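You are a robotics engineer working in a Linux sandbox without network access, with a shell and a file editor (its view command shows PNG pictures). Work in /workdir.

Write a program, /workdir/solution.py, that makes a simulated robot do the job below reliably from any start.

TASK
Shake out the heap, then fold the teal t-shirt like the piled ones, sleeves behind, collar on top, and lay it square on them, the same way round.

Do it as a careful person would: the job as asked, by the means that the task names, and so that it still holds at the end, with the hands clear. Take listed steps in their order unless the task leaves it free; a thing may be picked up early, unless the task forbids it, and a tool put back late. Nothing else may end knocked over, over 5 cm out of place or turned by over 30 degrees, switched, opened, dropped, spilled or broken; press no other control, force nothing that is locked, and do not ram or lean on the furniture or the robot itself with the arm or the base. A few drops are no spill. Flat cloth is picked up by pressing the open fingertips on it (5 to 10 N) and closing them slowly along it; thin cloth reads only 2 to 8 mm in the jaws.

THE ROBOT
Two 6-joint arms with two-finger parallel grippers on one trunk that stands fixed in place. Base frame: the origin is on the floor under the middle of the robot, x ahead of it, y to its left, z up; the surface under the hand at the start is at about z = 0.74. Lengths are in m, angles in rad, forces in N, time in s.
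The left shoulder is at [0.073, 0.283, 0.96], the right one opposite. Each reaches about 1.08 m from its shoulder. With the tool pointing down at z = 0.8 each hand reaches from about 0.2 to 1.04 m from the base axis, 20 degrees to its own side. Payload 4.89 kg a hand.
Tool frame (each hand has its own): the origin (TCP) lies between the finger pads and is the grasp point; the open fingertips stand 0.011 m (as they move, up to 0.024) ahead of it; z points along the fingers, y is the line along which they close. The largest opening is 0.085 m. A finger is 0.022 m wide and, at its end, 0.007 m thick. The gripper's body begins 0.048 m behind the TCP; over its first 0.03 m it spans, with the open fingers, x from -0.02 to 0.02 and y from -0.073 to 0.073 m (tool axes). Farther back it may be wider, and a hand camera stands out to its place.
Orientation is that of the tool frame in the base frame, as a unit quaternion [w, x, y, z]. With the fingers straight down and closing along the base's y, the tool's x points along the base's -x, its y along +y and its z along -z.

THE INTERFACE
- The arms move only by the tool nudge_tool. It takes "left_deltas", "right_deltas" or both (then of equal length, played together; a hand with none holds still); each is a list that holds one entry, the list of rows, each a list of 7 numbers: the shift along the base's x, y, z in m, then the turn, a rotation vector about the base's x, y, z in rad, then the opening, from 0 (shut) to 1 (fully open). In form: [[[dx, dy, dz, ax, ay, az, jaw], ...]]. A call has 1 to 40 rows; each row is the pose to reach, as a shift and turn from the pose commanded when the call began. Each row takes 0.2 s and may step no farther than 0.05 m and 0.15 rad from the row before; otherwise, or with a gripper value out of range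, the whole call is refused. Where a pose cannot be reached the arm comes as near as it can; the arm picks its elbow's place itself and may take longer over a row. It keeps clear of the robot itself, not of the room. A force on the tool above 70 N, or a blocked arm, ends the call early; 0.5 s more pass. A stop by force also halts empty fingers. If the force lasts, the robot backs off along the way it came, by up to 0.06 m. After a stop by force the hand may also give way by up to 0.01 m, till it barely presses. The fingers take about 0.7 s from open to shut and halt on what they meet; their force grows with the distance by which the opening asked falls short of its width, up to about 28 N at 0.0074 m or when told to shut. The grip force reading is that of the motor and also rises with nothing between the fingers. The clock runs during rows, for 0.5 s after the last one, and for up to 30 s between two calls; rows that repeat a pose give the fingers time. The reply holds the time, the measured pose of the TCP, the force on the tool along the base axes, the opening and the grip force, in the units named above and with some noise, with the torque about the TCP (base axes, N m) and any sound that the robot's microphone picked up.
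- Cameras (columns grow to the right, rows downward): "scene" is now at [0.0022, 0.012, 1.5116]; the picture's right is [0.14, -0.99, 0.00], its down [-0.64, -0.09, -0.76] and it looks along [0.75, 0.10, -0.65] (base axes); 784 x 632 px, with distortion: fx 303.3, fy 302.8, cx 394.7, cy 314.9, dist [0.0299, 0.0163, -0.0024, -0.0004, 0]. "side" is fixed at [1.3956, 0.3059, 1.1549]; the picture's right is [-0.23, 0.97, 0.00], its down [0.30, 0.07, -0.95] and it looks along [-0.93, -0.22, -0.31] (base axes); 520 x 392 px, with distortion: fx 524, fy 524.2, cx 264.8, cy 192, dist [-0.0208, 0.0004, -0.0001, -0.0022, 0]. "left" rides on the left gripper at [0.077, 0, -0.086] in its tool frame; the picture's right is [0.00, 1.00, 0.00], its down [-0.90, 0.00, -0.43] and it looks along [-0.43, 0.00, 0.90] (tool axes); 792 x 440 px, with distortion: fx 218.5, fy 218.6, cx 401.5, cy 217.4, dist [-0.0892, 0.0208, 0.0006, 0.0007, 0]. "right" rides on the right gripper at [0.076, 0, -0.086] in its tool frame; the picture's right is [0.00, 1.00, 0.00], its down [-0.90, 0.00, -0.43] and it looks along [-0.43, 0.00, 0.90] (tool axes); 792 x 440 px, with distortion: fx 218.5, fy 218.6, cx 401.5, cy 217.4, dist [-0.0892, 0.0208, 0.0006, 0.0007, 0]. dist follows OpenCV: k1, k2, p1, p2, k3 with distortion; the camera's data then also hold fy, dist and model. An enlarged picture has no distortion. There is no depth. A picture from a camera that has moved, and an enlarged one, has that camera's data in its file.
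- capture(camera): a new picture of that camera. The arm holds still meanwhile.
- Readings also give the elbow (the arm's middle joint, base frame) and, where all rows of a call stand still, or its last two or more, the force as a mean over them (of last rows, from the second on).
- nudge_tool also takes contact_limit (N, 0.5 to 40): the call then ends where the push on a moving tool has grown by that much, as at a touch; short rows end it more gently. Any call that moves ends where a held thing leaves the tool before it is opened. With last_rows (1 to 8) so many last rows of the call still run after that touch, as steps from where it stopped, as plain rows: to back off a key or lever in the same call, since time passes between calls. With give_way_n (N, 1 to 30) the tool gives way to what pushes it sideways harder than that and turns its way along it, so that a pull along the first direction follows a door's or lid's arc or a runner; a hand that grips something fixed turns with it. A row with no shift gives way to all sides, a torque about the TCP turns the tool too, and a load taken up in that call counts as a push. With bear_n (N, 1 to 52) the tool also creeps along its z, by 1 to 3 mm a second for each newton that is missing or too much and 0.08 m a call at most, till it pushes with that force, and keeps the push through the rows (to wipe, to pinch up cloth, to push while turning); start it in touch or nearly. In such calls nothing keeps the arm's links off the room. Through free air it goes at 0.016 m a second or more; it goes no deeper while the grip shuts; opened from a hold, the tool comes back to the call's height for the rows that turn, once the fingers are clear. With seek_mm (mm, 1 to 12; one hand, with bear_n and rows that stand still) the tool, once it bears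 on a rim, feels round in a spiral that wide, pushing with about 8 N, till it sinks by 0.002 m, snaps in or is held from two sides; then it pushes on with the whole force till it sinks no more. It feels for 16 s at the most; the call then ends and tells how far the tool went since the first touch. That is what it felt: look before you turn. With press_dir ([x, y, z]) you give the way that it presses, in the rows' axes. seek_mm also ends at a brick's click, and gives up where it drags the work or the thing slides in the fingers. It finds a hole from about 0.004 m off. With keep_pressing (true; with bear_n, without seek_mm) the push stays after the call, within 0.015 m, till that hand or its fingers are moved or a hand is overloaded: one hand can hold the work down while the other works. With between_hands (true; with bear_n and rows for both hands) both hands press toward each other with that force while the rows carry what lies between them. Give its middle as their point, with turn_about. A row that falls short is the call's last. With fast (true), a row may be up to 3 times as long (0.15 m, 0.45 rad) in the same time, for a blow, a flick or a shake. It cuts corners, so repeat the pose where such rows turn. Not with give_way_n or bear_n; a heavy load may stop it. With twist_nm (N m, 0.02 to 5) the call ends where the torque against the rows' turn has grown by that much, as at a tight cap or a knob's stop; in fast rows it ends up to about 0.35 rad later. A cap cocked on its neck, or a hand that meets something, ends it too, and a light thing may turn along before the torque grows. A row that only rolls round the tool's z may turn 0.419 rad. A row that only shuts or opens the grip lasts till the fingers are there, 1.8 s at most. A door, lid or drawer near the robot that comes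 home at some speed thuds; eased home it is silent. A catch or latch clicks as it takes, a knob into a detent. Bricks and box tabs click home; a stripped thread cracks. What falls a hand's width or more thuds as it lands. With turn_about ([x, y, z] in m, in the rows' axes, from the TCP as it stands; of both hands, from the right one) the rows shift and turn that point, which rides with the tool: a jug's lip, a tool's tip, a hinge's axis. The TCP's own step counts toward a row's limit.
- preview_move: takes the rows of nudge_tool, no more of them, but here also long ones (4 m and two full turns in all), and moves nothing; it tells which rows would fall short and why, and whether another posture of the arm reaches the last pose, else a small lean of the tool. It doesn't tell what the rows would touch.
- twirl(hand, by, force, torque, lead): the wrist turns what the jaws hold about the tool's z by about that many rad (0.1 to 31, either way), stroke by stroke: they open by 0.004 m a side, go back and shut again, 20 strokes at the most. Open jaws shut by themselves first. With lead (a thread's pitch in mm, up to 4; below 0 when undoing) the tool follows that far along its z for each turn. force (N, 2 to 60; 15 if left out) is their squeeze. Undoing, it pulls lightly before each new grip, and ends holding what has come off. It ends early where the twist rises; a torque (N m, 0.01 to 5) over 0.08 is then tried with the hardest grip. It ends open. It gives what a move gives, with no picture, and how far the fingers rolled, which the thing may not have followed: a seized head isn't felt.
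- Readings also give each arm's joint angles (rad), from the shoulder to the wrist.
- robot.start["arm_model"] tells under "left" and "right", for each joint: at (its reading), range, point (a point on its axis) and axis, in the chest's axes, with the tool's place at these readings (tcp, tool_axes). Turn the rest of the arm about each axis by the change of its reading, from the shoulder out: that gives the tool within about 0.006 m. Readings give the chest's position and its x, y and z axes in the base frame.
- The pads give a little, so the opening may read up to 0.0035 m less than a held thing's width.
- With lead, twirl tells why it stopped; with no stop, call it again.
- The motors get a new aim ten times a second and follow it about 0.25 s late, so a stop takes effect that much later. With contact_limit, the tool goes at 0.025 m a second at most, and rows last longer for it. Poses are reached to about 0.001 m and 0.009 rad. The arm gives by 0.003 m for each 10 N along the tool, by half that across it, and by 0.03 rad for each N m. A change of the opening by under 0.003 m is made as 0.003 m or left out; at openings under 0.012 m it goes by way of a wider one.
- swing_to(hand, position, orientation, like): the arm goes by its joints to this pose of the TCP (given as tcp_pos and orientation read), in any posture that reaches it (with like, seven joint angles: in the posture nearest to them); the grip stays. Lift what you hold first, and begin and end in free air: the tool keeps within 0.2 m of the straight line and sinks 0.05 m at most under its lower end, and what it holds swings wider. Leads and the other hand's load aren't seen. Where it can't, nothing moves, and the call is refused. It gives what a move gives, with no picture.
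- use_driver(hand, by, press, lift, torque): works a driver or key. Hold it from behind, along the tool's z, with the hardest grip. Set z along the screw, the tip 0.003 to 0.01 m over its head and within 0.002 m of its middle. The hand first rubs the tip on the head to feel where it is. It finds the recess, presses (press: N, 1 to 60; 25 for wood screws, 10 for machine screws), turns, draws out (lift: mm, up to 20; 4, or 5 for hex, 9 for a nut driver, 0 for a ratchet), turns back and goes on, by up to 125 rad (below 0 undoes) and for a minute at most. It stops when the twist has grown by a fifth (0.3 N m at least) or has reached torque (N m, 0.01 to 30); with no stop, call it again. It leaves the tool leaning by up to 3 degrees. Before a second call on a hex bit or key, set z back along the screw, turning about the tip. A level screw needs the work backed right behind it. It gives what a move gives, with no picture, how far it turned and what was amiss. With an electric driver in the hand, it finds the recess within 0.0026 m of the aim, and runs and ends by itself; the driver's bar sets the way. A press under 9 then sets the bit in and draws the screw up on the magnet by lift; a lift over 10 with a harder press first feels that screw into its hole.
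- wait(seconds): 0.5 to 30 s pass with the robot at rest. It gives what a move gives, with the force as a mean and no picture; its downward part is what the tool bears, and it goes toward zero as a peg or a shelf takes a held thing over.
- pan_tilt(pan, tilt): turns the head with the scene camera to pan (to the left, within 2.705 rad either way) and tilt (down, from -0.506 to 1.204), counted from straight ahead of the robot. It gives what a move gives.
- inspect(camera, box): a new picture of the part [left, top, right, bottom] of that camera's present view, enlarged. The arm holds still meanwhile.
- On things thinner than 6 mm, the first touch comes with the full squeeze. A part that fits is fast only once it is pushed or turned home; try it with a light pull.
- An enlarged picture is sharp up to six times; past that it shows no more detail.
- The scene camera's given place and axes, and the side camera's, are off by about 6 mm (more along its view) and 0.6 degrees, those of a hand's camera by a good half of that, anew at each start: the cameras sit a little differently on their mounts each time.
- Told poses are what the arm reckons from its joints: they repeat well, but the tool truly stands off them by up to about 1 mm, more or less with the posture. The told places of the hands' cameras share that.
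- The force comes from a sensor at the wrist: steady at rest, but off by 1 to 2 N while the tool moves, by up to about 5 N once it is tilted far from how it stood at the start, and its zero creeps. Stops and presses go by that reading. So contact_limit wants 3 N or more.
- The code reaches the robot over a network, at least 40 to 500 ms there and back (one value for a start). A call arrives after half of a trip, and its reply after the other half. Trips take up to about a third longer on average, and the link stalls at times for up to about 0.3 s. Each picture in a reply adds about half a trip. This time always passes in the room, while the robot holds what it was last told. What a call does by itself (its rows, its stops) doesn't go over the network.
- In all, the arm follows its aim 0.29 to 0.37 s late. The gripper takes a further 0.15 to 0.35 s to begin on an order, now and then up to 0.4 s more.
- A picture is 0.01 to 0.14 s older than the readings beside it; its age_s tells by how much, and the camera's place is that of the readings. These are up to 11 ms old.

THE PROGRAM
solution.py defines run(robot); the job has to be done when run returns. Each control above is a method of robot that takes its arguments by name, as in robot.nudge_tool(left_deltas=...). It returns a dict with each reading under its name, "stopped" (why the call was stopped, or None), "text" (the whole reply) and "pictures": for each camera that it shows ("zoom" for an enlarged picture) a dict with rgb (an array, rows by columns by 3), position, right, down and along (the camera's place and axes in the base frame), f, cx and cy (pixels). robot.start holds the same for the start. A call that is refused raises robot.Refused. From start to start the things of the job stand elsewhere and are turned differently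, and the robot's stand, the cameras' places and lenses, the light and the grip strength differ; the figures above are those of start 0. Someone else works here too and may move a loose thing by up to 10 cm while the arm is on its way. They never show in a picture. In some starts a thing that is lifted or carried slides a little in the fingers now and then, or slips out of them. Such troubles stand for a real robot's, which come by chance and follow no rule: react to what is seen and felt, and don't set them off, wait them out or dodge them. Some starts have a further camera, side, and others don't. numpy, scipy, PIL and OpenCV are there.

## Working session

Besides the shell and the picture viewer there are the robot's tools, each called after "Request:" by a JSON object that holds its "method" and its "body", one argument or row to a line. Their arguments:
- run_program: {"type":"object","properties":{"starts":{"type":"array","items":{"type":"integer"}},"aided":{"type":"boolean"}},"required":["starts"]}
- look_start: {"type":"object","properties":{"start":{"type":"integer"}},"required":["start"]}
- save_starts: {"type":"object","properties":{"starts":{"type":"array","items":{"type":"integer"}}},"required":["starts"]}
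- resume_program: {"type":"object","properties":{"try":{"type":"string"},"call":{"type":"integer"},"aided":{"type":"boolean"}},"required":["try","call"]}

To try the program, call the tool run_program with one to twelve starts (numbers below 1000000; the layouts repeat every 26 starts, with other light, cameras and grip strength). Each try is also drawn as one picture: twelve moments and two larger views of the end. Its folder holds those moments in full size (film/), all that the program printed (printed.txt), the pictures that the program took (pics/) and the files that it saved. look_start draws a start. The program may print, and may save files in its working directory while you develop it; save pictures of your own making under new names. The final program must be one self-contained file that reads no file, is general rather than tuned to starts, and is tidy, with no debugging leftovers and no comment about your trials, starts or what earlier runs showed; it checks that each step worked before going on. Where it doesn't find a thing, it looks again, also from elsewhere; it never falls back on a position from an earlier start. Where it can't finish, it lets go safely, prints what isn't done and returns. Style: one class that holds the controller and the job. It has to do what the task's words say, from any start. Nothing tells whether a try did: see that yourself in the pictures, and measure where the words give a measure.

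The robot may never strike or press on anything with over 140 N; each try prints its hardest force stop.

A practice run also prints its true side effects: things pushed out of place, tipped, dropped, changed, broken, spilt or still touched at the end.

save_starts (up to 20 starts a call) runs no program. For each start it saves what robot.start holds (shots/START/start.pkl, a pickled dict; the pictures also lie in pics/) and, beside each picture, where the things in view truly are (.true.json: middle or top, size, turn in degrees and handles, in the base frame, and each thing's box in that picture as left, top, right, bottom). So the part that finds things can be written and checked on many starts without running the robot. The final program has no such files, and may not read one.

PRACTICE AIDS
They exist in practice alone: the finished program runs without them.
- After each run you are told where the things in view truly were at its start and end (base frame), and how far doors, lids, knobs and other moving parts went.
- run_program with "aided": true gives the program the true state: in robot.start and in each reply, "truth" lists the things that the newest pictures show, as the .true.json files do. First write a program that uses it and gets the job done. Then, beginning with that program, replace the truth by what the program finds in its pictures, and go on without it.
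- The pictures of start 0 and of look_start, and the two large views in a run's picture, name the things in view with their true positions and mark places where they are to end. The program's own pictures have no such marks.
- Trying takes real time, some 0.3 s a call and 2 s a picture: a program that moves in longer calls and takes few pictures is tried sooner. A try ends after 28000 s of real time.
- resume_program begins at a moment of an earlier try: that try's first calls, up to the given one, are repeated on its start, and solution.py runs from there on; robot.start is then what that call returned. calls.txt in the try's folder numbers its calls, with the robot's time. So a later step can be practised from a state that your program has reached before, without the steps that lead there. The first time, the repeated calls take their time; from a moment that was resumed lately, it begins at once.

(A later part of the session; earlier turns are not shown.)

```bash
cd /workdir; sed -n 1,420p dev/core.py
```

```text
"""Shakes out a heaped t-shirt, folds it like the piled ones and lays it on them."""

import cv2
import numpy as np
from scipy import ndimage, optimize
from scipy.spatial.transform import Rotation

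HANDS = ("left", "right")
OTHER = {"left": "right", "right": "left"}
SIDE = {"left": 1, "right": -1}
UP = np.array([0.0, 0.0, 1.0])
DOWN = Rotation.from_quat([0, 1, 0, 0])

# The map of the table: size of a cell, place of the first cell, number of cells along x and y.
CELL = 0.0025
ORIGIN = np.array([0.1, -1.1])
GRID = (540, 900)

# The flat t-shirt, from the middle of its neck: x to the side, y toward the collar.
SLEEVE = np.array([0.272, -0.108])
HEM = np.array([0.172, -0.45])
HALF_OUTLINE = np.array([(0, 0), (0.04, 0.002), (0.055, 0.012), (0.072, -0.003), (0.15, -0.032), SLEEVE,
                         (0.222, -0.19), (0.175, -0.175), HEM, (0, HEM[1])])
OUTLINE = np.vstack([HALF_OUTLINE, HALF_OUTLINE[-2:0:-1] * [-1, 1]])
PRINT = np.array([0.0, -0.165])
MIDDLE = np.array([0.0, -0.2])


def unit(v):
    v = np.asarray(v, float)
    return v / max(np.linalg.norm(v), 1e-9)


def heading(a):
    return np.array([np.cos(a), np.sin(a)])


def angle_of(v):
    return np.arctan2(v[1], v[0])


def across(v):
    return np.array([-v[1], v[0]])


def axes_at(a):
    return np.array([heading(a), across(heading(a))])


def wrap(a, period=2 * np.pi):
    return (a + period / 2) % period - period / 2


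def norm(v):
    return np.linalg.norm(v, axis=-1)


class ShirtFolder:
    """A pose is [x, y, z, yaw, lean x, lean y, jaw]; the lean is the fingers' tilt from straight down."""

    P = dict(jaw=0.55, force=7.0, rows=5, wiggle=0.001, lean2=0.6, lean3=0.6, reverse=0.0, single=False, top=0.232)

    def __init__(self, robot):
        self.robot = robot
        self.state = robot.start
        self.table_z = 0.74
        self.jaw = {h: 1.0 for h in HANDS}
        self.arms = {h: self.read_arm(h) for h in HANDS}
        self.cells = np.stack(np.meshgrid(*map(np.arange, GRID), indexing="ij"), -1) * CELL + ORIGIN
        self.pattern = self.signed_distance(self.fill(OUTLINE + self.cells[GRID[0] // 2, GRID[1] // 2]))
        self.pictures = {}
        self.pile = None

    def note(self, *a, **k):
        pass

    # ------------------------------------------------------------------ the arms

    def read_arm(self, hand):
        model = self.state["arm_model"][hand]
        point = np.array(model["point"])
        normal = np.array(model["axis"][1])

        def span(a, b):
            d = point[b] - point[a]
            return norm(d - normal * (d @ normal))

        return dict(base=point[0] + self.state["chest position"], upper=span(1, 3), fore=span(3, 4),
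                    offset=(point[5] - point[0]) @ normal, wrist=abs((point[6] - point[5]) @ model["axis"][5]),
                    tool=abs((model["tcp"] - point[5]) @ model["axis"][6]))

    @staticmethod
    def rotation(pose):
        return Rotation.from_rotvec([pose[5], -pose[4], 0]) * Rotation.from_rotvec([0, 0, pose[3]]) * DOWN

    def bearing(self, hand, xy):
        """The direction in which the arm points when its hand is over xy."""
        arm = self.arms[hand]
        d = np.asarray(xy)[:2] - arm["base"][:2]
        return angle_of(d) - np.arcsin(np.clip(arm["offset"] / max(norm(d), 1e-6), -1, 1))

    def pose(self, hand):
        w, x, y, z = self.state[hand + "_orientation"]
        turn = Rotation.from_quat([x, y, z, w])
        axis = turn.apply(UP)
        lean = unit(axis[:2]) * np.arccos(np.clip(-axis[2], -1, 1))
        yaw = (Rotation.from_rotvec([lean[1], -lean[0], 0]).inv() * turn * DOWN.inv()).as_rotvec()[2]
        position = np.array(self.state[hand + "_tcp_pos"])
        ahead = self.bearing(hand, position - axis * self.arms[hand]["tool"])
        return np.array([*position, ahead + wrap(yaw - ahead), *lean, self.jaw[hand]])

    def solve(self, hand, pose):
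        """The reach to spare at a pose (below 0 if there is none), and balls that fill the arm's links."""
        arm = self.arms[hand]
        tx, ty, tz = self.rotation(pose).as_matrix().T
        tcp, base, upper, fore = pose[:3], arm["base"], arm["upper"], arm["fore"]
        flange = tcp - arm["tool"] * tz
        ahead = self.bearing(hand, flange)
        radial = np.append(heading(ahead), 0)
        normal = np.array([-radial[1], radial[0], 0])
        side = normal * arm["offset"]
        link = unit(np.cross(tz, normal))
        wrist = flange - arm["wrist"] * link - side
        out, high = (wrist - base) @ radial, (wrist - base)[2]
        length = np.hypot(out, high)
        bend = np.arccos(np.clip((upper ** 2 + length ** 2 - fore ** 2) / (2 * upper * length), -1, 1))
        rise = np.arctan2(high, out) + bend
        elbow = base + upper * (np.cos(rise) * radial + np.sin(rise) * UP)
        roll = np.arctan2(np.cross(link, tx) @ tz, -link @ tx)
        spare = min(upper + fore - 0.012 - length, out - 0.12, 0.92 - abs(tz @ normal),
                    2.98 - max(abs(roll), abs(pose[3] - ahead)))
        spread = (0.03 + 0.025 * pose[6]) * ty
        tips = (0.004 + 0.0425 * pose[6]) * ty
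        links = [(base, base + 1.25 * side, 0.07), (base + side, elbow + side, 0.062),
                 (elbow + 1.25 * side, elbow, 0.07), (elbow, wrist, 0.052),
                 (wrist - 0.1 * side, wrist + side, 0.05), (wrist + side - 0.02 * link, flange, 0.05),
                 (flange - 0.015 * tz, tcp - 0.088 * tz, 0.044),
                 (tcp - 0.08 * tz, tcp + 0.077 * tx - 0.086 * tz, 0.025)]
        for sign in (1, -1):
            links += [(tcp - 0.1 * tz + 0.4 * sign * spread, tcp - 0.05 * tz + sign * spread, 0.024),
                      (tcp - 0.04 * tz + sign * tips, tcp + 0.005 * tz + sign * tips, 0.014)]
        a, b, radius = map(np.array, zip(*links))
        centres = a[:, None] + np.linspace(0, 1, 8)[:, None] * (b - a)[:, None]
        return spare, np.c_[centres.reshape(-1, 3), np.repeat(radius, 8)]

    def clearance(self, poses):
        """The gap between the two arms; a hand without a pose is taken where it is."""
        a, b = (self.solve(h, poses[h] if h in poses else self.pose(h))[1] for h in HANDS)
        return (norm(a[:, None, :3] - b[None, :, :3]) - a[:, None, 3] - b[None, :, 3]).min()

    def aim(self, hand, xy, height, yaw=None, lean=(0, 0), jaw=None):
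        """A pose at a height over the table, leaning outward by as much more as the arm's reach needs."""
        ahead = self.bearing(hand, xy)
        yaw = ahead if yaw is None else np.clip(yaw, ahead - 2.85, ahead + 2.85)
        outward = unit(xy - self.arms[hand]["base"][:2])
        jaw = self.jaw[hand] if jaw is None else jaw
        best = None
        for more in np.arange(0, min(1.35, 0.6 + 4 * height) - outward @ lean, 0.05).tolist() or [0]:
            pose = np.array([*xy, self.table_z + height, yaw, *(lean + outward * more), jaw])
            spare = self.solve(hand, pose)[0]
            if spare > 0.005:
                return pose
            if best is None or spare > best[0] + 1e-3:
                best = spare, pose
        return best[1]

    @staticmethod
    def raised(pose, by, jaw=None):
        return np.array([pose[0], pose[1], pose[2] + by, *pose[3:6], pose[6] if jaw is None else jaw])

    # -------------------------------------------------------------------- moving

    def call(self, name, **arguments):
        reply = getattr(self.robot, name)(**arguments)
        if "left_tcp_pos" in reply:
            self.state = reply
        return reply

    def route(self, legs):
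        """Turns legs (goals by hand, speed in m/s, least number of rows) into one pose a row for each hand."""
        here = {h: self.pose(h) for h in HANDS if any(h in leg[0] for leg in legs)}
        paths = {h: [] for h in here}
        for goals, speed, *least in legs:
            steps = {h: goals[h] - here[h] if h in goals else np.zeros(7) for h in here}
            rate = np.clip(speed * 0.56, 0.12, 0.38)
            rows = max(max(norm(d[:3]) / (0.2 * speed), norm(d[3:6]) / rate) for d in steps.values())
            rows = max(int(np.ceil(rows - 1e-6)), 1, *least)
            for h, step in steps.items():
                paths[h] += [here[h] + step * (k + 1) / rows for k in range(rows)]
                here[h] = here[h] + step
        return paths

    def move(self, *legs, **options):
        """Plays the legs; raises RuntimeError if the robot stops them, unless a touch was asked for."""
        if any(leg[1] > 0.22 for leg in legs):
            options["fast"] = True
        paths = self.route(legs)
        for first in range(0, max(map(len, paths.values())), 40):
            for hand, path in paths.items():
                start = self.pose(hand)
                rows, turn = [], np.zeros(3)
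                for pose in path[first:first + 40]:
                    short = (self.rotation(pose) * self.rotation(start).inv()).as_rotvec()
                    turn = min((short, short - 2 * np.pi * unit(short)), key=lambda t: norm(t - turn))
                    rows.append(np.r_[pose[:3] - start[:3], turn, np.clip(pose[6], 0, 1)].tolist())
                options[hand + "_deltas"] = [rows]
                self.jaw[hand] = rows[-1][6]
            reply = self.call("nudge_tool", **options)
            if reply["stopped"]:
                if "contact_limit" not in options:
                    raise RuntimeError(reply["stopped"])
                break
        return reply

    # ------------------------------------------------------------------- the map

    @staticmethod
    def to_cell(xy):
        return (np.asarray(xy)[..., :2] - ORIGIN) / CELL

    def sample(self, layer, xy):
        i, j = np.moveaxis(np.round(self.to_cell(xy)).astype(int), -1, 0)
        return layer[i.clip(0, GRID[0] - 1), j.clip(0, GRID[1] - 1)]

    def fill(self, polygon):
        mask = np.zeros(GRID, np.uint8)
        cv2.fillPoly(mask, [np.round(self.to_cell(polygon)[:, ::-1] * 8).astype(np.int32)], 1, shift=3)
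        return mask > 0

    @staticmethod
    def distance_from(mask):
        return cv2.distanceTransform((~mask).astype(np.uint8), cv2.DIST_L2, 5) * CELL

    def signed_distance(self, mask):
        return self.distance_from(mask) - self.distance_from(~mask) + np.where(mask, CELL / 2, -CELL / 2)

    @staticmethod
    def morph(mask, operation, size):
        return cv2.morphologyEx(mask.astype(np.uint8), operation,
                                cv2.getStructuringElement(cv2.MORPH_ELLIPSE, (size, size))) > 0

    @staticmethod
    def blobs(mask, least):
        """The connected parts of a mask that have at least this area, holes filled, the largest first."""
        outlines = cv2.findContours(mask.astype(np.uint8), cv2.RETR_EXTERNAL, cv2.CHAIN_APPROX_NONE)[0]
        return [cv2.drawContours(np.zeros(GRID, np.uint8), [o], -1, 1, -1) > 0
                for o in sorted(outlines, key=cv2.contourArea, reverse=True) if cv2.contourArea(o) * CELL ** 2 >= least]

    @staticmethod
    def rim(mask):
        outlines = cv2.findContours(mask.astype(np.uint8), cv2.RETR_EXTERNAL, cv2.CHAIN_APPROX_NONE)[0]
        return max(outlines, key=len)[:, 0, ::-1] * CELL + ORIGIN

    # -------------------------------------------------------------------- seeing

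    @staticmethod
    def project(picture, points):
        d = points - picture["position"]
        depth = d @ picture["along"]
        safe = np.maximum(depth, 0.005)
        x, y = d @ picture["right"] / safe, d @ picture["down"] / safe
        k1, k2, p1, p2, k3 = picture.get("dist", np.zeros(5))
        r2 = np.minimum(x * x + y * y, 5.0)
        gain = 1 + r2 * (k1 + r2 * (k2 + r2 * k3))
        u = x * gain + 2 * p1 * x * y + p2 * (r2 + 2 * x * x)
        v = y * gain + 2 * p2 * x * y + p1 * (r2 + 2 * y * y)
        return picture["f"] * u + picture["cx"], picture.get("fy", picture["f"]) * v + picture["cy"], depth

    def photo(self, camera):
        return self.with_arms(self.call("capture", camera=camera)["pictures"][camera])

    def with_arms(self, picture):
        """Adds to a picture the mask of what the arms hide in it."""
        hidden = np.zeros(picture["rgb"].shape[:2], np.uint8)
        cos, sin = heading(np.linspace(0, 2 * np.pi, 12, endpoint=False))[..., None]
        balls = np.vstack([self.solve(h, self.pose(h))[1] for h in HANDS])
        sight = balls[:, :3] - picture["position"]
        a = np.cross(sight, [0.3, 0.5, 0.8])
        b = np.cross(sight, a)
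        rings = cos * (a / norm(a)[:, None])[:, None] + sin * (b / norm(b)[:, None])[:, None]
        spots = np.stack(self.project(picture, balls[:, None, :3] + 1.15 * balls[:, None, 3:] * rings), -1)
        for link, distance in zip(spots.reshape(-1, 8, 12, 3), norm(sight).reshape(-1, 8)):
            for k in range(7 if distance.min() > 0.03 else 0):
                outline = link[k:k + 2].reshape(-1, 3)
                outline = outline[outline[:, 2] > 0.006, :2].clip(-3000, 3000).astype(np.int32)
                if len(outline) > 2:
                    cv2.fillConvexPoly(hidden, cv2.convexHull(outline), 1)
        return dict(picture, hidden=cv2.dilate(hidden, np.ones((7, 7), np.uint8)))

    def from_above(self, picture, z):
        """The picture laid on the level z: its colours in the map's cells, and which cells it shows."""
        nodes = self.cells[::4, ::4] + 1.5 * CELL
        fields = self.project(picture, np.dstack([nodes, np.full(nodes.shape[:2], z)]))
        u, v, depth = (cv2.resize(f.astype(np.float32), GRID[::-1]) for f in fields)
        colours = cv2.remap(picture["rgb"], u, v, cv2.INTER_LINEAR)
        hidden = cv2.remap(picture["hidden"], u, v, cv2.INTER_NEAREST, borderValue=1)
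        return cv2.GaussianBlur(colours.astype(np.float32), (0, 0), 0.7), (hidden == 0) & (depth > 0.02)

    def colour_classes(self, colours, seen):
        """Teal cloth, and its print: red, or lighter and yellower than the wood round the cloth."""
        r, g, b = np.moveaxis(colours + 1, -1, 0)
        teal = seen & (g > 1.12 * r + 1) & (b > 0.85 * r + 1) & (g > 0.97 * b)
        gap = self.distance_from(self.morph(teal, cv2.MORPH_OPEN, 7))
        ring = seen & (gap > 0.05) & (gap < 0.12) & (r > 1.15 * g)
        if ring.sum() < 200:
            return teal, np.zeros(GRID, bool)
        wood = np.median(colours[ring], axis=0) + 1
        tint = g / r * wood[0] / wood[1]
        found = ((tint > 1.04) & (r > 1.05 * wood[0]) | (tint < 0.8) & (r > 0.6 * wood[0])) & seen & (gap < 0.06)
        return teal, self.morph(self.morph(found, cv2.MORPH_OPEN, 3), cv2.MORPH_DILATE, 5) & ~teal

    def chart(self, z):
        """Where the newest pictures show cloth on the level z, and where its print. The hands' cameras go first."""
        shown, bare, cloth, motif = (np.zeros(GRID, bool) for _ in range(4))
        for camera, picture in self.pictures.items():
            colours, seen = self.from_above(picture, z)
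            teal, cream = self.colour_classes(colours, seen)
            if camera == "scene":
                seen &= ~shown
            bare |= seen & ~teal & ~cream & (colours[..., 0] > 35)
            cloth |= seen & (teal | cream)
            motif |= seen & cream
            shown |= seen
        cloth = self.morph(self.morph(cloth & ~bare, cv2.MORPH_OPEN, 3), cv2.MORPH_CLOSE, 5)
        return cloth, motif, shown

    def lookout(self, hand, spot, height):
        """A pose from which the hand's camera looks down on a spot."""
        base = self.arms[hand]["base"][:2]
        spot = base + unit(spot - base) * max(norm(spot - base), 0.36)
        for back in np.arange(0, 1.0, 0.02):
            xy = spot + unit(base - spot) * back
            lean = unit(spot - xy) * min(0.7, 0.8 * np.arctan2(back, height))
            pose = np.array([*xy, self.table_z + height, self.bearing(hand, xy), *lean, 1.0])
            if self.solve(hand, pose)[0] > 0.01:
                break
        return pose

    def look(self, spot, hands=HANDS, before=(), apart=0.15, height=0.4):
        """Brings the free hands over a spot and takes pictures with their cameras and the head's."""
        side = across(unit(spot))
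        for more in np.arange(0, 0.5, 0.03):
            poses = {h: self.lookout(h, spot + side * SIDE[h] * (apart + more), height) for h in hands}
            if self.clearance(poses) > 0.05:
                break
        self.move(*before, (poses, 0.6))
        self.pictures = {camera: self.photo(camera) for camera in (*hands, "scene")}

    # ----------------------------------------------------------- table and pile

    def find_table(self, picture, things):
        """Grows a rectangle from the things on the table out to where the wood ends; maps the free wood."""
        colours, seen = self.from_above(picture, self.table_z)
        gap = self.distance_from(things)
        seen &= gap > 0.015
        tone = np.log(cv2.GaussianBlur(colours, (0, 0), 0.8) + 8)
        wood = np.median(tone[seen & (gap < 0.1)], axis=0)
        grey = tone.mean(-1)
        tint = np.abs(tone[..., 0] - tone[..., 1] - wood[0] + wood[1])
        near = self.morph(seen & (gap < 0.3), cv2.MORPH_ERODE, 7) & (np.abs(cv2.blur(grey, (9, 9)) - wood.mean()) < 0.4)
        slope = (cv2.Sobel(grey, cv2.CV_32F, 0, 1) + 1j * cv2.Sobel(grey, cv2.CV_32F, 1, 0))[near]
        axes = axes_at(np.angle(np.sum(np.minimum(np.abs(slope), 0.5) ** 2 * np.exp(4j * np.angle(slope)))) / 4)
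        middle = self.cells[things].mean(0) @ axes.T
        limits = np.array([middle - 0.15, middle + 0.15]).T
        other = (tint > 0.1) | (np.abs(grey - wood.mean()) > 0.55)
        for axis, end in [(0, 0), (0, 1), (1, 0), (1, 1)] * 3:
            out = middle[axis] + (2 * end - 1) * np.arange(0.0, 1.3, 0.005)
            along = np.linspace(limits[1 - axis, 0] + 0.02, limits[1 - axis, 1] - 0.02, 60)
            spots = out[:, None, None] * axes[axis] + along[None, :, None] * axes[1 - axis]
            inside = ((self.to_cell(spots) >= 0) & (self.to_cell(spots) < GRID)).all(-1)
            known = self.sample(seen, spots) & inside
            known = known[4:] & known[:-4]
            level = self.sample(grey, spots)
            change = (np.abs(level[4:] - level[:-4]) > 0.13) | self.sample(other, spots)[4:]
            edge = ((change & known).sum(1) > 0.6 * known.sum(1)) & (known.sum(1) >= 8)
            edge = ndimage.minimum_filter1d(edge, 3, origin=-1) | ~inside[4:].any(1)
            limits[axis, end] = out[np.argmax(edge) + 3] if edge.any() else out[-1]
        local = self.cells @ axes.T
        self.table = np.minimum(local - limits[:, 0], limits[:, 1] - local).min(-1)
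        self.clutter = self.morph(seen & (gap > 0.06) & (self.table > 0.02) & (tint > 0.2), cv2.MORPH_OPEN, 7)

    def box_of(self, mask, motif):
        """The rectangle round a folded shirt: its middle, width, length and the direction of its collar."""
        (y, x), _, degrees = cv2.minAreaRect((self.rim(mask)[:, ::-1] * 1000).astype(np.float32))
        away = np.array([x, y]) / 1000 - self.cells[motif].mean(0)
        turn = angle_of(away) + wrap(-np.radians(degrees) - angle_of(away), np.pi / 2)
        local = self.cells[mask] @ axes_at(turn).T
        low, high = np.percentile(local, [2, 98], axis=0)
        length, width = (high - low) / 0.96
        return dict(middle=(low + high) / 2 @ axes_at(turn), width=width, length=length, turn=turn,
                    filled=mask.sum() * CELL ** 2 / (width * length))

    def find_pile(self, z, near=None):
        """The well-filled teal rectangle with a print on it, on the level z."""
        cloth, motif, shown = self.chart(z)
        boxes = [self.box_of(b, motif & b) for b in self.blobs(cloth, 0.025) if (motif & b).sum() * CELL ** 2 > 0.002]
        boxes = [b for b in boxes if b["filled"] > 0.88 and 0.75 < b["width"] / b["length"] < 1.15 and b["length"] < 0.33
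                 and (near is None or norm(b["middle"] - near) < 0.16)]
        return dict(max(boxes, key=lambda b: b["filled"]), z=z) if boxes else None

    def level_of(self, middle, low, high):
        """The height at which the two hands' cameras agree best on the print near a place."""
        window = norm(self.cells - middle) < 0.12

        def mismatch(z):
            views = [self.from_above(self.pictures[h], z) for h in HANDS]
            both = window & views[0][1] & views[1][1]
            return -np.corrcoef(*(colours[both, 0] for colours, _ in views))[0, 1] if both.sum() > 500 else 1.0

        return optimize.minimize_scalar(mismatch, bounds=(low, high), method="bounded", options=dict(xatol=0.001)).x

    def outline_of(self, box, margin=0.0):
        corners = np.array([[1, 1], [1, -1], [-1, -1], [-1, 1]]) * (np.array([box["length"], box["width"]]) / 2 + margin)
        return box["middle"] + corners @ axes_at(box["turn"])

    def set_pile(self, pile):
        self.pile = pile
        self.off_pile = self.signed_distance(self.fill(self.outline_of(pile)))
        self.room = np.minimum(np.minimum(self.table, self.off_pile), self.distance_from(self.clutter) - 0.05)
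```

```bash
cd /workdir; sed -n 420,900p dev/core.py
```

```text
    def survey(self):
        """Finds the table, the pile and the heap."""
        start = self.with_arms(self.robot.start["pictures"]["scene"])
        teal = self.colour_classes(*self.from_above(start, self.table_z))[0] & (norm(self.cells) < 1.3)
        things = np.any(self.blobs(teal, 0.008)[:2], axis=0)
        spot = self.cells[things].mean(0)
        self.look(spot, apart=0.2)
        scene = self.pictures["scene"]
        teal = self.colour_classes(*self.from_above(scene, self.table_z))[0] & (norm(self.cells - spot) < 0.45)
        self.find_table(scene, things | np.any(self.blobs(teal, 0.004), axis=0))
        pile = self.find_pile(self.table_z + 0.035)
        self.note("survey")
        self.look(pile["middle"], apart=0.13, height=0.3)
        top = self.level_of(pile["middle"], self.table_z + 0.01, self.table_z + 0.12)
        self.set_pile(dict(self.find_pile(top - 0.008, pile["middle"]), top=top))
        self.note("pile", lines=[self.outline_of(self.pile)], text=self.pile)
        self.spot = self.cells[things & (self.off_pile > 0.05)].mean(0)

    # ----------------------------------------------------------------- the shirt

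    def find_shirt(self):
        """The shirt on the table and its print, from the newest pictures."""
        cloth, motif, shown = self.chart(self.table_z + 0.004)
        parts = self.blobs(cloth & (self.table > 0.004) & (self.off_pile > 0.012) & ~self.clutter, 0.004)
        if not parts:
            raise RuntimeError("the shirt is not in sight")
        self.spot = self.cells[parts[0]].mean(0)
        return parts[0], motif & self.morph(parts[0], cv2.MORPH_ERODE, 5)

    def off_pattern(self, local):
        """How far points, given in the shirt's own axes, lie outside its flat outline."""
        at = np.moveaxis(local / CELL + np.array(GRID) // 2, -1, 0)
        return ndimage.map_coordinates(self.pattern, at, order=1, mode="nearest")

    def fit(self, mask, motif):
        """Lays the flat outline over the shirt so that it covers it and explains most of its rim."""
        def some(points, count):
            return points[np.linspace(0, len(points) - 1, min(count, len(points))).astype(int)]

        printed = motif.sum() * CELL ** 2 > 0.0006
        rim, body = some(self.rim(mask), 120), some(self.cells[mask], 60)
        marks = some(self.cells[motif], 20 * printed)
        points = np.vstack([rim, body, marks])

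        def misfit(places, blur):
            places = np.atleast_2d(places)
            d = points - places[:, None, :2]
            cos, sin = heading(places[:, 2:])
            local = np.stack([d[..., 0] * cos + d[..., 1] * sin, d[..., 1] * cos - d[..., 0] * sin], -1) + MIDDLE
            off = self.off_pattern(local[:, :len(rim) + len(body)])
            cost = np.clip(off / 0.03, 0, 1).mean(1) - np.exp(-0.5 * (off[:, :len(rim)] / blur) ** 2).mean(1)
            if printed:
                cost += 0.3 * np.clip(norm(local[:, -len(marks):] - PRINT) / 0.06 - 1, 0, 1).mean(1)
            return cost

        shifts = np.arange(-0.12, 0.121, 0.03)
        places = np.stack(np.meshgrid(shifts, shifts, np.arange(0, 2 * np.pi, np.pi / 18)), -1).reshape(-1, 3)
        places[:, :2] += body.mean(0)
        steps = np.vstack([np.zeros(3), np.diag([0.015, 0.015, 0.08])])

        def refine(place, blur):
            return optimize.minimize(lambda p: misfit(p, blur)[0], place, method="Nelder-Mead",
                                     options=dict(initial_simplex=place + steps, xatol=1e-3, fatol=1e-3))

        best = min((refine(p, 0.012) for p in places[np.argsort(misfit(places, 0.022))[:8]]), key=lambda r: r.fun)
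        best = refine(best.x, 0.007)
        axes = axes_at(best.x[2])
        origin = best.x[:2] - MIDDLE @ axes
        on_chest = norm((self.cells[motif] - origin) @ axes.T - PRINT) < 0.085
        off = self.off_pattern((rim - origin) @ axes.T)
        return dict(origin=origin, axes=axes, explained=(np.abs(off) < 0.015).mean(), outside=(off > 0.025).mean(),
                    open=(mask & self.fill(origin + OUTLINE @ axes)).sum() / (self.pattern < 0).sum(),
                    front=on_chest.sum() * CELL ** 2 > 0.0005)

    def corner_grip(self, mask, corner):
        """Where to pinch a corner of the cloth, and the direction from the corner into the cloth."""
        points = self.cells[mask]
        inward = unit(points[norm(points - corner) < 0.06].mean(0) - corner)
        return corner + 0.025 * inward, inward

    def free_corners(self, mask, fit):
        """The sleeve tips and hem corners that stand out of the shirt's rim, by kind and side."""
        rim = self.rim(mask)
        found = {}
        for kind, place, outward in (("sleeve", SLEEVE, (1, 0.1)), ("hem", HEM, (0.7, -0.7))):
            for side in (1, -1):
                expected = fit["origin"] + place * [side, 1] @ fit["axes"]
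                near = rim[norm(rim - expected) < 0.08]
                if len(near):
                    corner = near[np.argmax(near @ (np.multiply(outward, [side, 1]) @ fit["axes"]))]
                    if norm(corner - expected) < 0.06 and mask[norm(self.cells - corner) < 0.04].mean() < 0.42:
                        found[kind, side] = self.corner_grip(mask, corner)
        return found

    def as_strip(self, mask, motif):
        """The measures of the shirt if it lies print up with both sides folded under."""
        if motif.sum() * CELL ** 2 < 0.003:
            return None
        rim = self.rim(mask)
        along = np.linalg.eigh(np.cov(self.cells[mask].T))[1][:, 1]
        mark = self.cells[motif].mean(0)
        along *= np.sign((mark - self.cells[mask].mean(0)) @ along)
        axes = np.array([along, across(along)])
        local = (rim - mark) @ axes.T
        hem, collar = np.percentile(local[:, 0], [3, 99])
        if not 0.4 < collar - hem < 0.5:
            return None
        edges, ragged = {}, 0.0
        for side in (1, -1):
            edge = local[(local[:, 1] * side > 0.03) & (local[:, 0] > hem + 0.025) & (local[:, 0] < collar - 0.055)]
            if len(edge) < 50:
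                return None
            edges[side] = np.polyfit(*edge.T, 1)
            ragged = max(ragged, (side * (edge[:, 1] - np.polyval(edges[side], edge[:, 0]))).max())
        widths = np.polyval(edges[1] - edges[-1], [collar - 0.04, hem + 0.02])
        if widths.max() > 0.3:
            return None
        return dict(mark=mark, axes=axes, collar=collar, hem=hem, edges=edges, widths=widths, ragged=ragged,
                    offset=-np.polyval(edges[1] + edges[-1], 0) / 2)

    # ------------------------------------------------------------------ pinching

    def pinch_pose(self, hand, xy, closing, slack, turn=0.0, level=0.0):
        """The cost and pose for both fingertips on the cloth round xy, closing about along a direction."""
        ahead = self.bearing(hand, xy)
        jaw = self.P["jaw"]
        options = [(np.inf, None)]
        for twist in sorted(np.linspace(-slack, slack, 2 * int(slack / 0.15) + 1), key=abs):
            yaw = ahead - turn / 2 + wrap(closing + twist - np.pi / 2 - ahead + turn / 2, np.pi)
            outward = heading(yaw) * np.sign(np.cos(yaw - ahead))
            for tilt in np.arange(0, min(0.56, options[-1][0] - 0.3 * abs(twist)), 0.05):
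                height = (0.024 - 0.013 * jaw ** 2.4) * np.cos(tilt) + 0.011 * np.sin(tilt)
                pose = np.array([*(xy - outward * 0.012 * tilt), self.table_z + level + height, yaw, *(outward * tilt), jaw])
                if min(self.solve(hand, self.raised(pose, by))[0] for by in (0, 0.07)) > 0:
                    options.append((0.3 * abs(twist) + tilt, pose))
                    break
        return options[-1]

    def pinch(self, poses, before=()):
        """Presses the open fingertips on the cloth and closes them slowly along it."""
        def at(height):
            return {h: self.raised(p, height) for h, p in poses.items()}

        self.move(*before, (at(0.08), 0.6, 2), (at(0.02), 0.3), (at(0.003), 0.1))
        rows = self.P["rows"]
        here = {h: self.pose(h) for h in poses}
        legs = [(here, 0.1, 2)]
        for k in range(1, rows + 3):
            sway = self.P["wiggle"] * (k % 2)
            legs.append(({h: np.r_[p[:2] + sway * heading(p[3]), p[2:6], p[6] * max(0, 1 - k / rows)] for h, p in here.items()}, 0.1))
        self.move(*legs, bear_n=self.P["force"])
        self.check_grip(poses)

    def check_grip(self, hands):
        for hand in hands:
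            if self.state[hand + "_grip_width"] < 0.001:
                raise RuntimeError(f"the {hand} hand holds no cloth")

    def release(self, poses, jaw=0.5):
        """Legs that open the hands and draw them back along the fingers and up."""
        opened = {h: self.raised(p, 0.004 + 0.04 * jaw * np.sin(norm(p[4:6])), jaw) for h, p in poses.items()}
        back = {h: p - np.r_[0.05 * self.rotation(p).apply(UP), 0, 0, 0, 0] for h, p in opened.items()}
        return [(opened, 0.1, 2), ({h: self.raised(p, 0.002) for h, p in opened.items()}, 0.1, 2), (back, 0.25),
                ({h: self.raised(p, 0.07) for h, p in back.items()}, 0.5)]

    # ------------------------------------------------------------------ carrying

    def site(self, cloth, reaches, turns=np.radians(np.arange(-50, 51, 10))):
        """The place and direction that leave most room for the cloth and most reach for the hands.

        Points are given ahead and to the left of that place; those of a hand come with the reach allowed.
        """
        places = self.cells[60:400:8, 80:820:8].reshape(-1, 2)
        best = (-np.inf,)
        for turn in turns:
            margins = [self.sample(self.room, places[:, None] + np.asarray(cloth) @ axes_at(turn))]
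            for hand, points in reaches.items():
                points = np.asarray(points)
                radius = norm(places[:, None] + points[:, :2] @ axes_at(turn) - self.arms[hand]["base"][:2])
                margins.append(np.minimum(points[:, 2] - radius, radius - 0.33))
            margins = np.hstack(margins)
            score = margins.min(1).clip(None, 0.05) + 0.2 * margins.clip(None, 0.15).mean(1) - 0.015 * abs(turn)
            k = score.argmax()
            best = max(best, (score[k], places[k], turn, margins[k].min()), key=lambda b: b[0])
        self.note(text=("site", best))
        return best[1:3]

    def take_both(self):
        """Notes how the two hands hold the cloth: their span, and their yaws from the line between them."""
        left, right = map(self.pose, HANDS)
        line = np.pi / 2 + wrap(angle_of(left - right) - np.pi / 2)
        self.span = norm((left - right)[:2])
        self.twist = {"left": left[3] - line, "right": right[3] - line}
        return (left + right)[:2] / 2, line

    def pair(self, middle, height, line, lean=(0, 0)):
        """Poses that hold the cloth taut at a height, the line from the right hand to the left at an angle."""
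        return {h: self.aim(h, middle + SIDE[h] * self.span / 2 * heading(line), height, self.twist[h] + line, lean)
                for h in HANDS}

    def lift_both(self, middle, height, line, speed=0.45):
        """Legs that lift the cloth and turn it on the way to a place."""
        start, turn = self.take_both()
        legs = [(self.pair(start, 0.1, turn), 0.25)]
        count = 1 + int(abs(line - turn) / 0.3)
        for share in np.arange(1, count + 1) / count:
            legs.append((self.pair(start + share * (middle - start), 0.1 + share * (height - 0.1), turn + share * (line - turn)), speed))
        return legs

    def shake(self, poses, times, depth=0.09):
        return [({h: self.raised(p, -depth) for h, p in poses.items()}, 0.7), (poses, 0.7)] * times

    # ------------------------------------------------------------------- the job

    def grab_heap(self, hand, mask):
        xy = self.cells[np.unravel_index(self.distance_from(~mask).argmax(), GRID)]
        pose = self.aim(hand, xy, 0.06, jaw=1.0)
        away = self.lookout(OTHER[hand], xy + across(unit(xy)) * -SIDE[hand] * 0.5, 0.4)
        self.move(({hand: self.raised(pose, 0.13), OTHER[hand]: away}, 0.6), ({hand: pose}, 0.3),
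                  ({hand: self.raised(pose, -0.006, 0)}, 0.1, 3), ({hand: self.raised(pose, 0, 0)}, 0.1, 3))
        self.check_grip([hand])

    def draw_out(self, hand, length):
        """Shakes the shirt from one hand and draws it out along the table; the other hand pinches its far end."""
        other, sign = OTHER[hand], SIDE[hand]
        trail = np.array([0.25, 0.4, length])
        place, turn = self.site([(a, -sign * t) for a in (-0.08, 0.08) for t in (0.03, 0.12, *trail)],
                                {hand: [(0, 0, 0.95), (0, -sign * (length + 0.04), 0.97)],
                                 other: [(0, -sign * t, 0.9) for t in trail]})
        back = -sign * across(heading(turn))
        pose = self.pose(hand)
        top = self.aim(hand, place + back * (length + 0.04), length + 0.05)
        away = self.lookout(other, place + back * (length + 0.55), 0.4)
        self.move(({hand: self.aim(hand, pose[:2], 0.12, pose[3]), other: away}, 0.5), ({hand: top}, 0.5),
                  *self.shake({hand: top}, 2), ({}, 0.5),
                  ({hand: self.aim(hand, place + back * 0.13, 0.11)}, 0.45), ({hand: self.aim(hand, place, 0.04)}, 0.3))
        self.check_grip([hand])
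        self.look(place + back * (length - 0.1), [other], apart=0.0)
        mask, motif = self.find_shirt()
        points = self.cells[mask]
        xy, inward = self.corner_grip(mask, points[np.argmax(norm(points - place))])
        self.note("line", mask, [xy], motif)
        pose = self.pinch_pose(other, xy, angle_of(inward) + np.pi / 2, 1.5)[1]
        if pose is None:
            raise RuntimeError("the shirt's end is out of reach")
        span = norm(xy - place)
        if span < 0.45:
            away = self.lookout(hand, place - back * 0.3, 0.4)
            self.pinch({other: pose}, self.release({hand: self.pose(hand)}, 1.0) + [({hand: away}, 0.6)])
        else:
            self.pinch({other: pose})
        return span >= 0.45

    def open_diagonal(self):
        """Shakes the shirt by two opposite corners and lays it down, its free sleeve toward the robot."""
        self.take_both()
        half = self.span / 2
        place, turn = self.site([(0, half), (0, -half), (0, 0), (-0.2, 0.14), (-0.2, -0.14), (-0.33, 0.13), (-0.33, -0.13), (-0.28, 0)],
                                {h: [(0, SIDE[h] * half, 0.97), (-0.38, SIDE[h] * half, 0.97), (-0.3, -SIDE[h] * 0.13, 0.93)] for h in HANDS})
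        ahead, line = heading(turn), turn + np.pi / 2
        legs = self.lift_both(place - 0.38 * ahead, 0.42, line)
        self.span += 0.012
        top = self.pair(place - 0.38 * ahead, 0.45, line)
        end = self.pair(place, 0.035, line)
        self.move(*legs, (top, 0.3), *self.shake(top, 3), ({}, 0.5), (self.pair(place - 0.1 * ahead, 0.1, line), 0.4), (end, 0.25))
        self.check_grip(HANDS)
        self.spot = place - 0.14 * ahead
        return self.release(end, 0.7)

    def unfold(self, hand, length):
        for _ in range(3):
            if self.draw_out(hand, length):
                return self.open_diagonal()
            hand, length = OTHER[hand], 0.55
        return self.release({hand: self.pose(hand)}, 1.0)

    def spread(self, poses, sleeve_hand):
        """Shakes the shirt by a sleeve and the hem corner under it and flings it out flat."""
        self.pinch(poses)
        self.take_both()
        half = self.span / 2
        sign = SIDE[sleeve_hand]
        tilt = angle_of(SLEEVE - HEM)
        flat = (OUTLINE - (SLEEVE + HEM) / 2 + [0.018, -0.005]) @ np.array([across(heading(tilt)), heading(tilt)]).T * [1, sign]
        place, turn = self.site(np.vstack([flat, (flat + np.roll(flat, 1, 0)) / 2]),
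                                {sleeve_hand: [(0, sign * half, 0.95), (0.16, sign * 0.2, 0.89), (0.3, sign * half, 1.0)],
                                 OTHER[sleeve_hand]: [(0, -sign * half, 0.95), (0.05, -sign * 0.19, 0.89), (0.3, -sign * half, 1.0)]})
        ahead, line = heading(turn), turn + np.pi / 2
        far = max(d for d in np.arange(0.1, 0.53, 0.02) if d < 0.11 or all(
            norm(place + d * ahead + SIDE[h] * half * heading(line) - self.arms[h]["base"][:2]) < 0.99 for h in HANDS))
        legs = self.lift_both(place + (far - 0.3) * ahead, 0.55, line)
        self.span += 0.005
        top = self.pair(place + (far - 0.3) * ahead, 0.6, line)
        end = self.pair(place, 0.035, line)
        self.move(*legs, (top, 0.3), *self.shake(top, 3), ({}, 0.5), (self.pair(place + far * ahead, 0.56, line), 0.74),
                  (self.pair(place + 0.1 * ahead, 0.12, line), 0.74), (end, 0.3))
        self.check_grip(HANDS)
        self.spot = place + 0.2 * ahead
        return self.release(end, 0.7)

    def fold_sides(self, poses, collar_hand):
        """Lifts the shirt by one side's fold line and lays it down over its other side."""
        self.pinch(poses)
        self.take_both()
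        half, width = self.span / 2, self.pile["width"]
        near_hand = collar_hand
        place, turn = self.site([(a, b) for a in (-0.02, width + 0.02) for b in np.linspace(-half - 0.04, half + 0.04, 7)],
                                {h: [(0, SIDE[h] * half, 0.9), (width, SIDE[h] * half, 0.98),
                                     (0.02, 0, 0.91) if h == near_hand else (width - 0.02, 0, 0.95)] for h in HANDS})
        ahead, line = heading(turn), turn + np.pi / 2
        drop = width / 2 + SLEEVE[0]
        shift = self.P["reverse"]
        legs = self.lift_both(place + 0.01 * ahead, drop + 0.04, line)
        self.span += 0.003
        top = self.pair(place + 0.01 * ahead, drop + 0.04, line)
        lean = ahead * self.P["lean2"]
        end = self.pair(place + 0.005 * ahead, 0.032, line, lean)
        self.move(*legs, (top, 0.3), *self.shake(top, 1, 0.04), ({}, 0.5, 4),
                  (self.pair(place + (width + shift) * ahead, width, line), 0.18), ({}, 0.1),
                  (self.pair(place + 0.05 * ahead, 0.06, line, lean), 0.18), (end, 0.12))
        self.check_grip(HANDS)
        self.spot = place + width / 2 * ahead
        return self.release(end, 0.35)

    def lay_on_pile(self, strip):
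        """Lifts the strip by its middle, so that it hangs in half, and lays it on the pile."""
        pile = self.pile
        along = strip["collar"] - self.P["top"]
        collar = heading(pile["turn"])
        edges = {s: np.polyval(strip["edges"][s], along) for s in (1, -1)}
        grips = {s: strip["mark"] + np.array([along, edges[s] - s * 0.02]) @ strip["axes"] for s in (1, -1)}
        facing = angle_of(strip["axes"][0] + strip["axes"][1] * (strip["edges"][1][0] + strip["edges"][-1][0]) / 2)
        fold = pile["middle"] - collar * (pile["length"] / 2 - 0.005)
        level = pile["top"] - self.table_z
        hang = self.P["top"]
        lean = collar * self.P["lean3"]
        path = [(hang + 0.04, level + hang + 0.05, 0, 0.4), (hang + 0.02, level + hang, 0, 0.15), (0.05, level + 0.06, 1, 0.18), (0, level + 0.03, 1, 0.12)]
        self.note("grips", pts=list(grips.values()))
        if self.P["single"]:
            xy = (grips[1] + grips[-1]) / 2
            hand = min(HANDS, key=lambda h: max(norm(p - self.arms[h]["base"][:2]) for p in (xy, fold, fold + hang * collar)))
            turn = wrap(pile["turn"] - facing)
            pose = self.pinch_pose(hand, xy, facing, 0, turn, 0.002)[1]
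            self.pinch({hand: pose}, [({OTHER[hand]: self.lookout(OTHER[hand], xy - across(unit(xy)) * SIDE[hand] * 0.5, 0.4)}, 0.6)])
            legs = [({hand: self.aim(hand, xy, hang + 0.1, pose[3], jaw=0)}, 0.25)]
            legs += [({hand: self.aim(hand, fold + collar * d, z, pose[3] + turn, lean * tilt, 0)}, v) for d, z, tilt, v in path]
        else:
            options = []
            for side in (1, -1):
                start = np.pi / 2 + wrap(angle_of(grips[side] - grips[-side]) - np.pi / 2)
                line = np.pi / 2 + wrap(pile["turn"] + side * np.pi / 2 - np.pi / 2)
                found = {h: self.pinch_pose(h, grips[side * SIDE[h]], facing, 0, line - start, 0.003) for h in HANDS}
                if all(f[1] is not None for f in found.values()):
                    poses = {h: f[1] for h, f in found.items()}
                    options.append((max(abs(start - np.pi / 2), abs(line - np.pi / 2)), line, poses, self.clearance(poses)))
            self.note(text=options)
            if not options:
                raise RuntimeError("the strip is out of reach")
            _, line, poses, _ = min(options, key=lambda o: o[0])
            self.pinch(poses)
            start, turn = self.take_both()
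            self.span += 0.003
            legs = [(self.pair(start, hang + 0.1, turn), 0.25)]
            goal = fold + collar * path[0][0]
            count = 2 + int(abs(line - turn) / 0.3)
            for share in np.arange(1, count + 1) / count:
                legs.append((self.pair(start + share * (goal - start), hang + 0.1, turn + share * (line - turn)), 0.35))
            legs += [(self.pair(fold + collar * d, z, line, lean * tilt), v) for d, z, tilt, v in path]
        self.move(*legs[:-3], ({}, 0.4, 2))
        self.note("hang", cameras=("scene", "side"))
        self.move(*legs[-3:])
        self.check_grip(legs[-1][0])
        self.spot = pile["middle"]
        return self.release(legs[-1][0], 0.35)

    def plan_side_fold(self, mask, fit):
        """Pinches on the fold line of the side that is nearer to the robot, at the shoulder and at the hem."""
        side = -np.sign(fit["axes"][0] @ unit(self.spot))
        closing = angle_of(fit["axes"][0])
        points = []
        for inside, outward in ((-0.08, 1), (-0.38, -1)):
            steps = np.arange(0, 0.13, 0.001)
            line = fit["origin"] + np.c_[np.full(len(steps), side * self.pile["width"] / 2), inside + outward * steps] @ fit["axes"]
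            edge = np.argmin(self.sample(mask, line))
            if not 40 < edge < 95:
                return None
            points.append(line[edge - 16])
        collar_hand = "left" if (points[0] - points[1]) @ across(unit(self.spot)) > 0 else "right"
        poses = {h: self.pinch_pose(h, xy, closing, 0.0)[1] for h, xy in zip((collar_hand, OTHER[collar_hand]), points)}
        if any(p is None for p in poses.values()) or self.clearance(poses) < 0.02:
            return None
        return poses, collar_hand

    def plan_spread(self, fit, corners):
        """Pinches on a sleeve and the hem corner under it from which the shirt comes to lie print up."""
        options = []
        for side in (1, -1):
            if ("sleeve", side) in corners and ("hem", side) in corners:
                sleeve_hand = "left" if (side > 0) != fit["front"] else "right"
                grips = {sleeve_hand: corners["sleeve", side], OTHER[sleeve_hand]: corners["hem", side]}
                line = wrap(angle_of(grips["left"][0] - grips["right"][0]) - np.pi / 2)
                found = {h: self.pinch_pose(h, xy, angle_of(inward) + np.pi / 2, 1.5, -line) for h, (xy, inward) in grips.items()}
                cost = sum(f[0] for f in found.values()) + abs(line)
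                poses = {h: f[1] for h, f in found.items()}
                if np.isfinite(cost) and abs(line) < 1.9 and self.clearance(poses) > 0.02:
                    options.append((cost, poses, sleeve_hand))
        return min(options, key=lambda o: o[0])[1:] if options else None

    def plan_corner(self, mask, fit, corners):
        """A hand and a pinch on a corner to begin unfolding from; by choice one that turns the print up."""
        options = []
        for (kind, side), (xy, inward) in corners.items():
            for hand in HANDS:
                cost, pose = self.pinch_pose(hand, xy, angle_of(inward) + np.pi / 2, 1.5)
                suits = (hand == "left") == ((side > 0) == fit["front"])
                options.append((cost + 2 * (not suits), hand, pose))
        rim = self.rim(mask)[::8]
        for corner in rim[np.argsort([mask[norm(self.cells - p) < 0.05].mean() for p in rim])[:6]]:
            xy, inward = self.corner_grip(mask, corner)
            for hand in HANDS:
                cost, pose = self.pinch_pose(hand, xy, angle_of(inward) + np.pi / 2, 1.5)
                options.append((cost + 4 + len(options) * 0.1, hand, pose))
        cost, hand, pose = min(options, key=lambda o: o[0])
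        if pose is None:
            raise RuntimeError("the shirt is out of reach")
        return hand, pose

    def step(self, before):
        """Looks at the shirt and takes it one stage further; gives the legs that let go of it."""
        self.look(self.spot, before=before)
        mask, motif = self.find_shirt()
        if mask.sum() * CELL ** 2 < 0.045:
            self.note("heap", mask, [], motif)
            self.grab_heap("left", mask)
            return self.unfold("left", 0.35)
        strip = self.as_strip(mask, motif)
        if strip:
            self.note("strip", mask, [], motif, text=strip)
            legs = self.lay_on_pile(strip)
            self.look(self.spot, before=legs, apart=0.13, height=0.3)
            self.note("end", cameras=("side",), z=self.pile["top"] + 0.015, lines=[self.outline_of(self.pile)])
            return None
        fit = self.fit(mask, motif)
        known = fit["explained"] > 0.5 and fit["outside"] < 0.12
        corners = self.free_corners(mask, fit) if known else {}
        self.note("fit", mask, [c[0] for c in corners.values()], motif, lines=[fit["origin"] + OUTLINE @ fit["axes"]], text=fit)
        plan = known and fit["front"] and fit["open"] > 0.8 and self.plan_side_fold(mask, fit)
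        if plan:
            return self.fold_sides(*plan)
        plan = self.plan_spread(fit, corners)
        if plan:
            return self.spread(*plan)
        hand, pose = self.plan_corner(mask, fit, corners)
        away = self.lookout(OTHER[hand], pose[:2] - across(unit(pose[:2])) * SIDE[hand] * 0.5, 0.4)
        self.pinch({hand: pose}, [({OTHER[hand]: away}, 0.6)])
        return self.unfold(hand, 0.55)

    def run(self):
        self.survey()
        legs = []
        while legs is not None and self.state["clock"] < self.P.get("limit", 150):
            try:
                legs = self.step(legs)
            except RuntimeError as trouble:
                self.note(text=("trouble", trouble))
                legs = self.release({h: self.pose(h) for h in HANDS}, 1.0)
```

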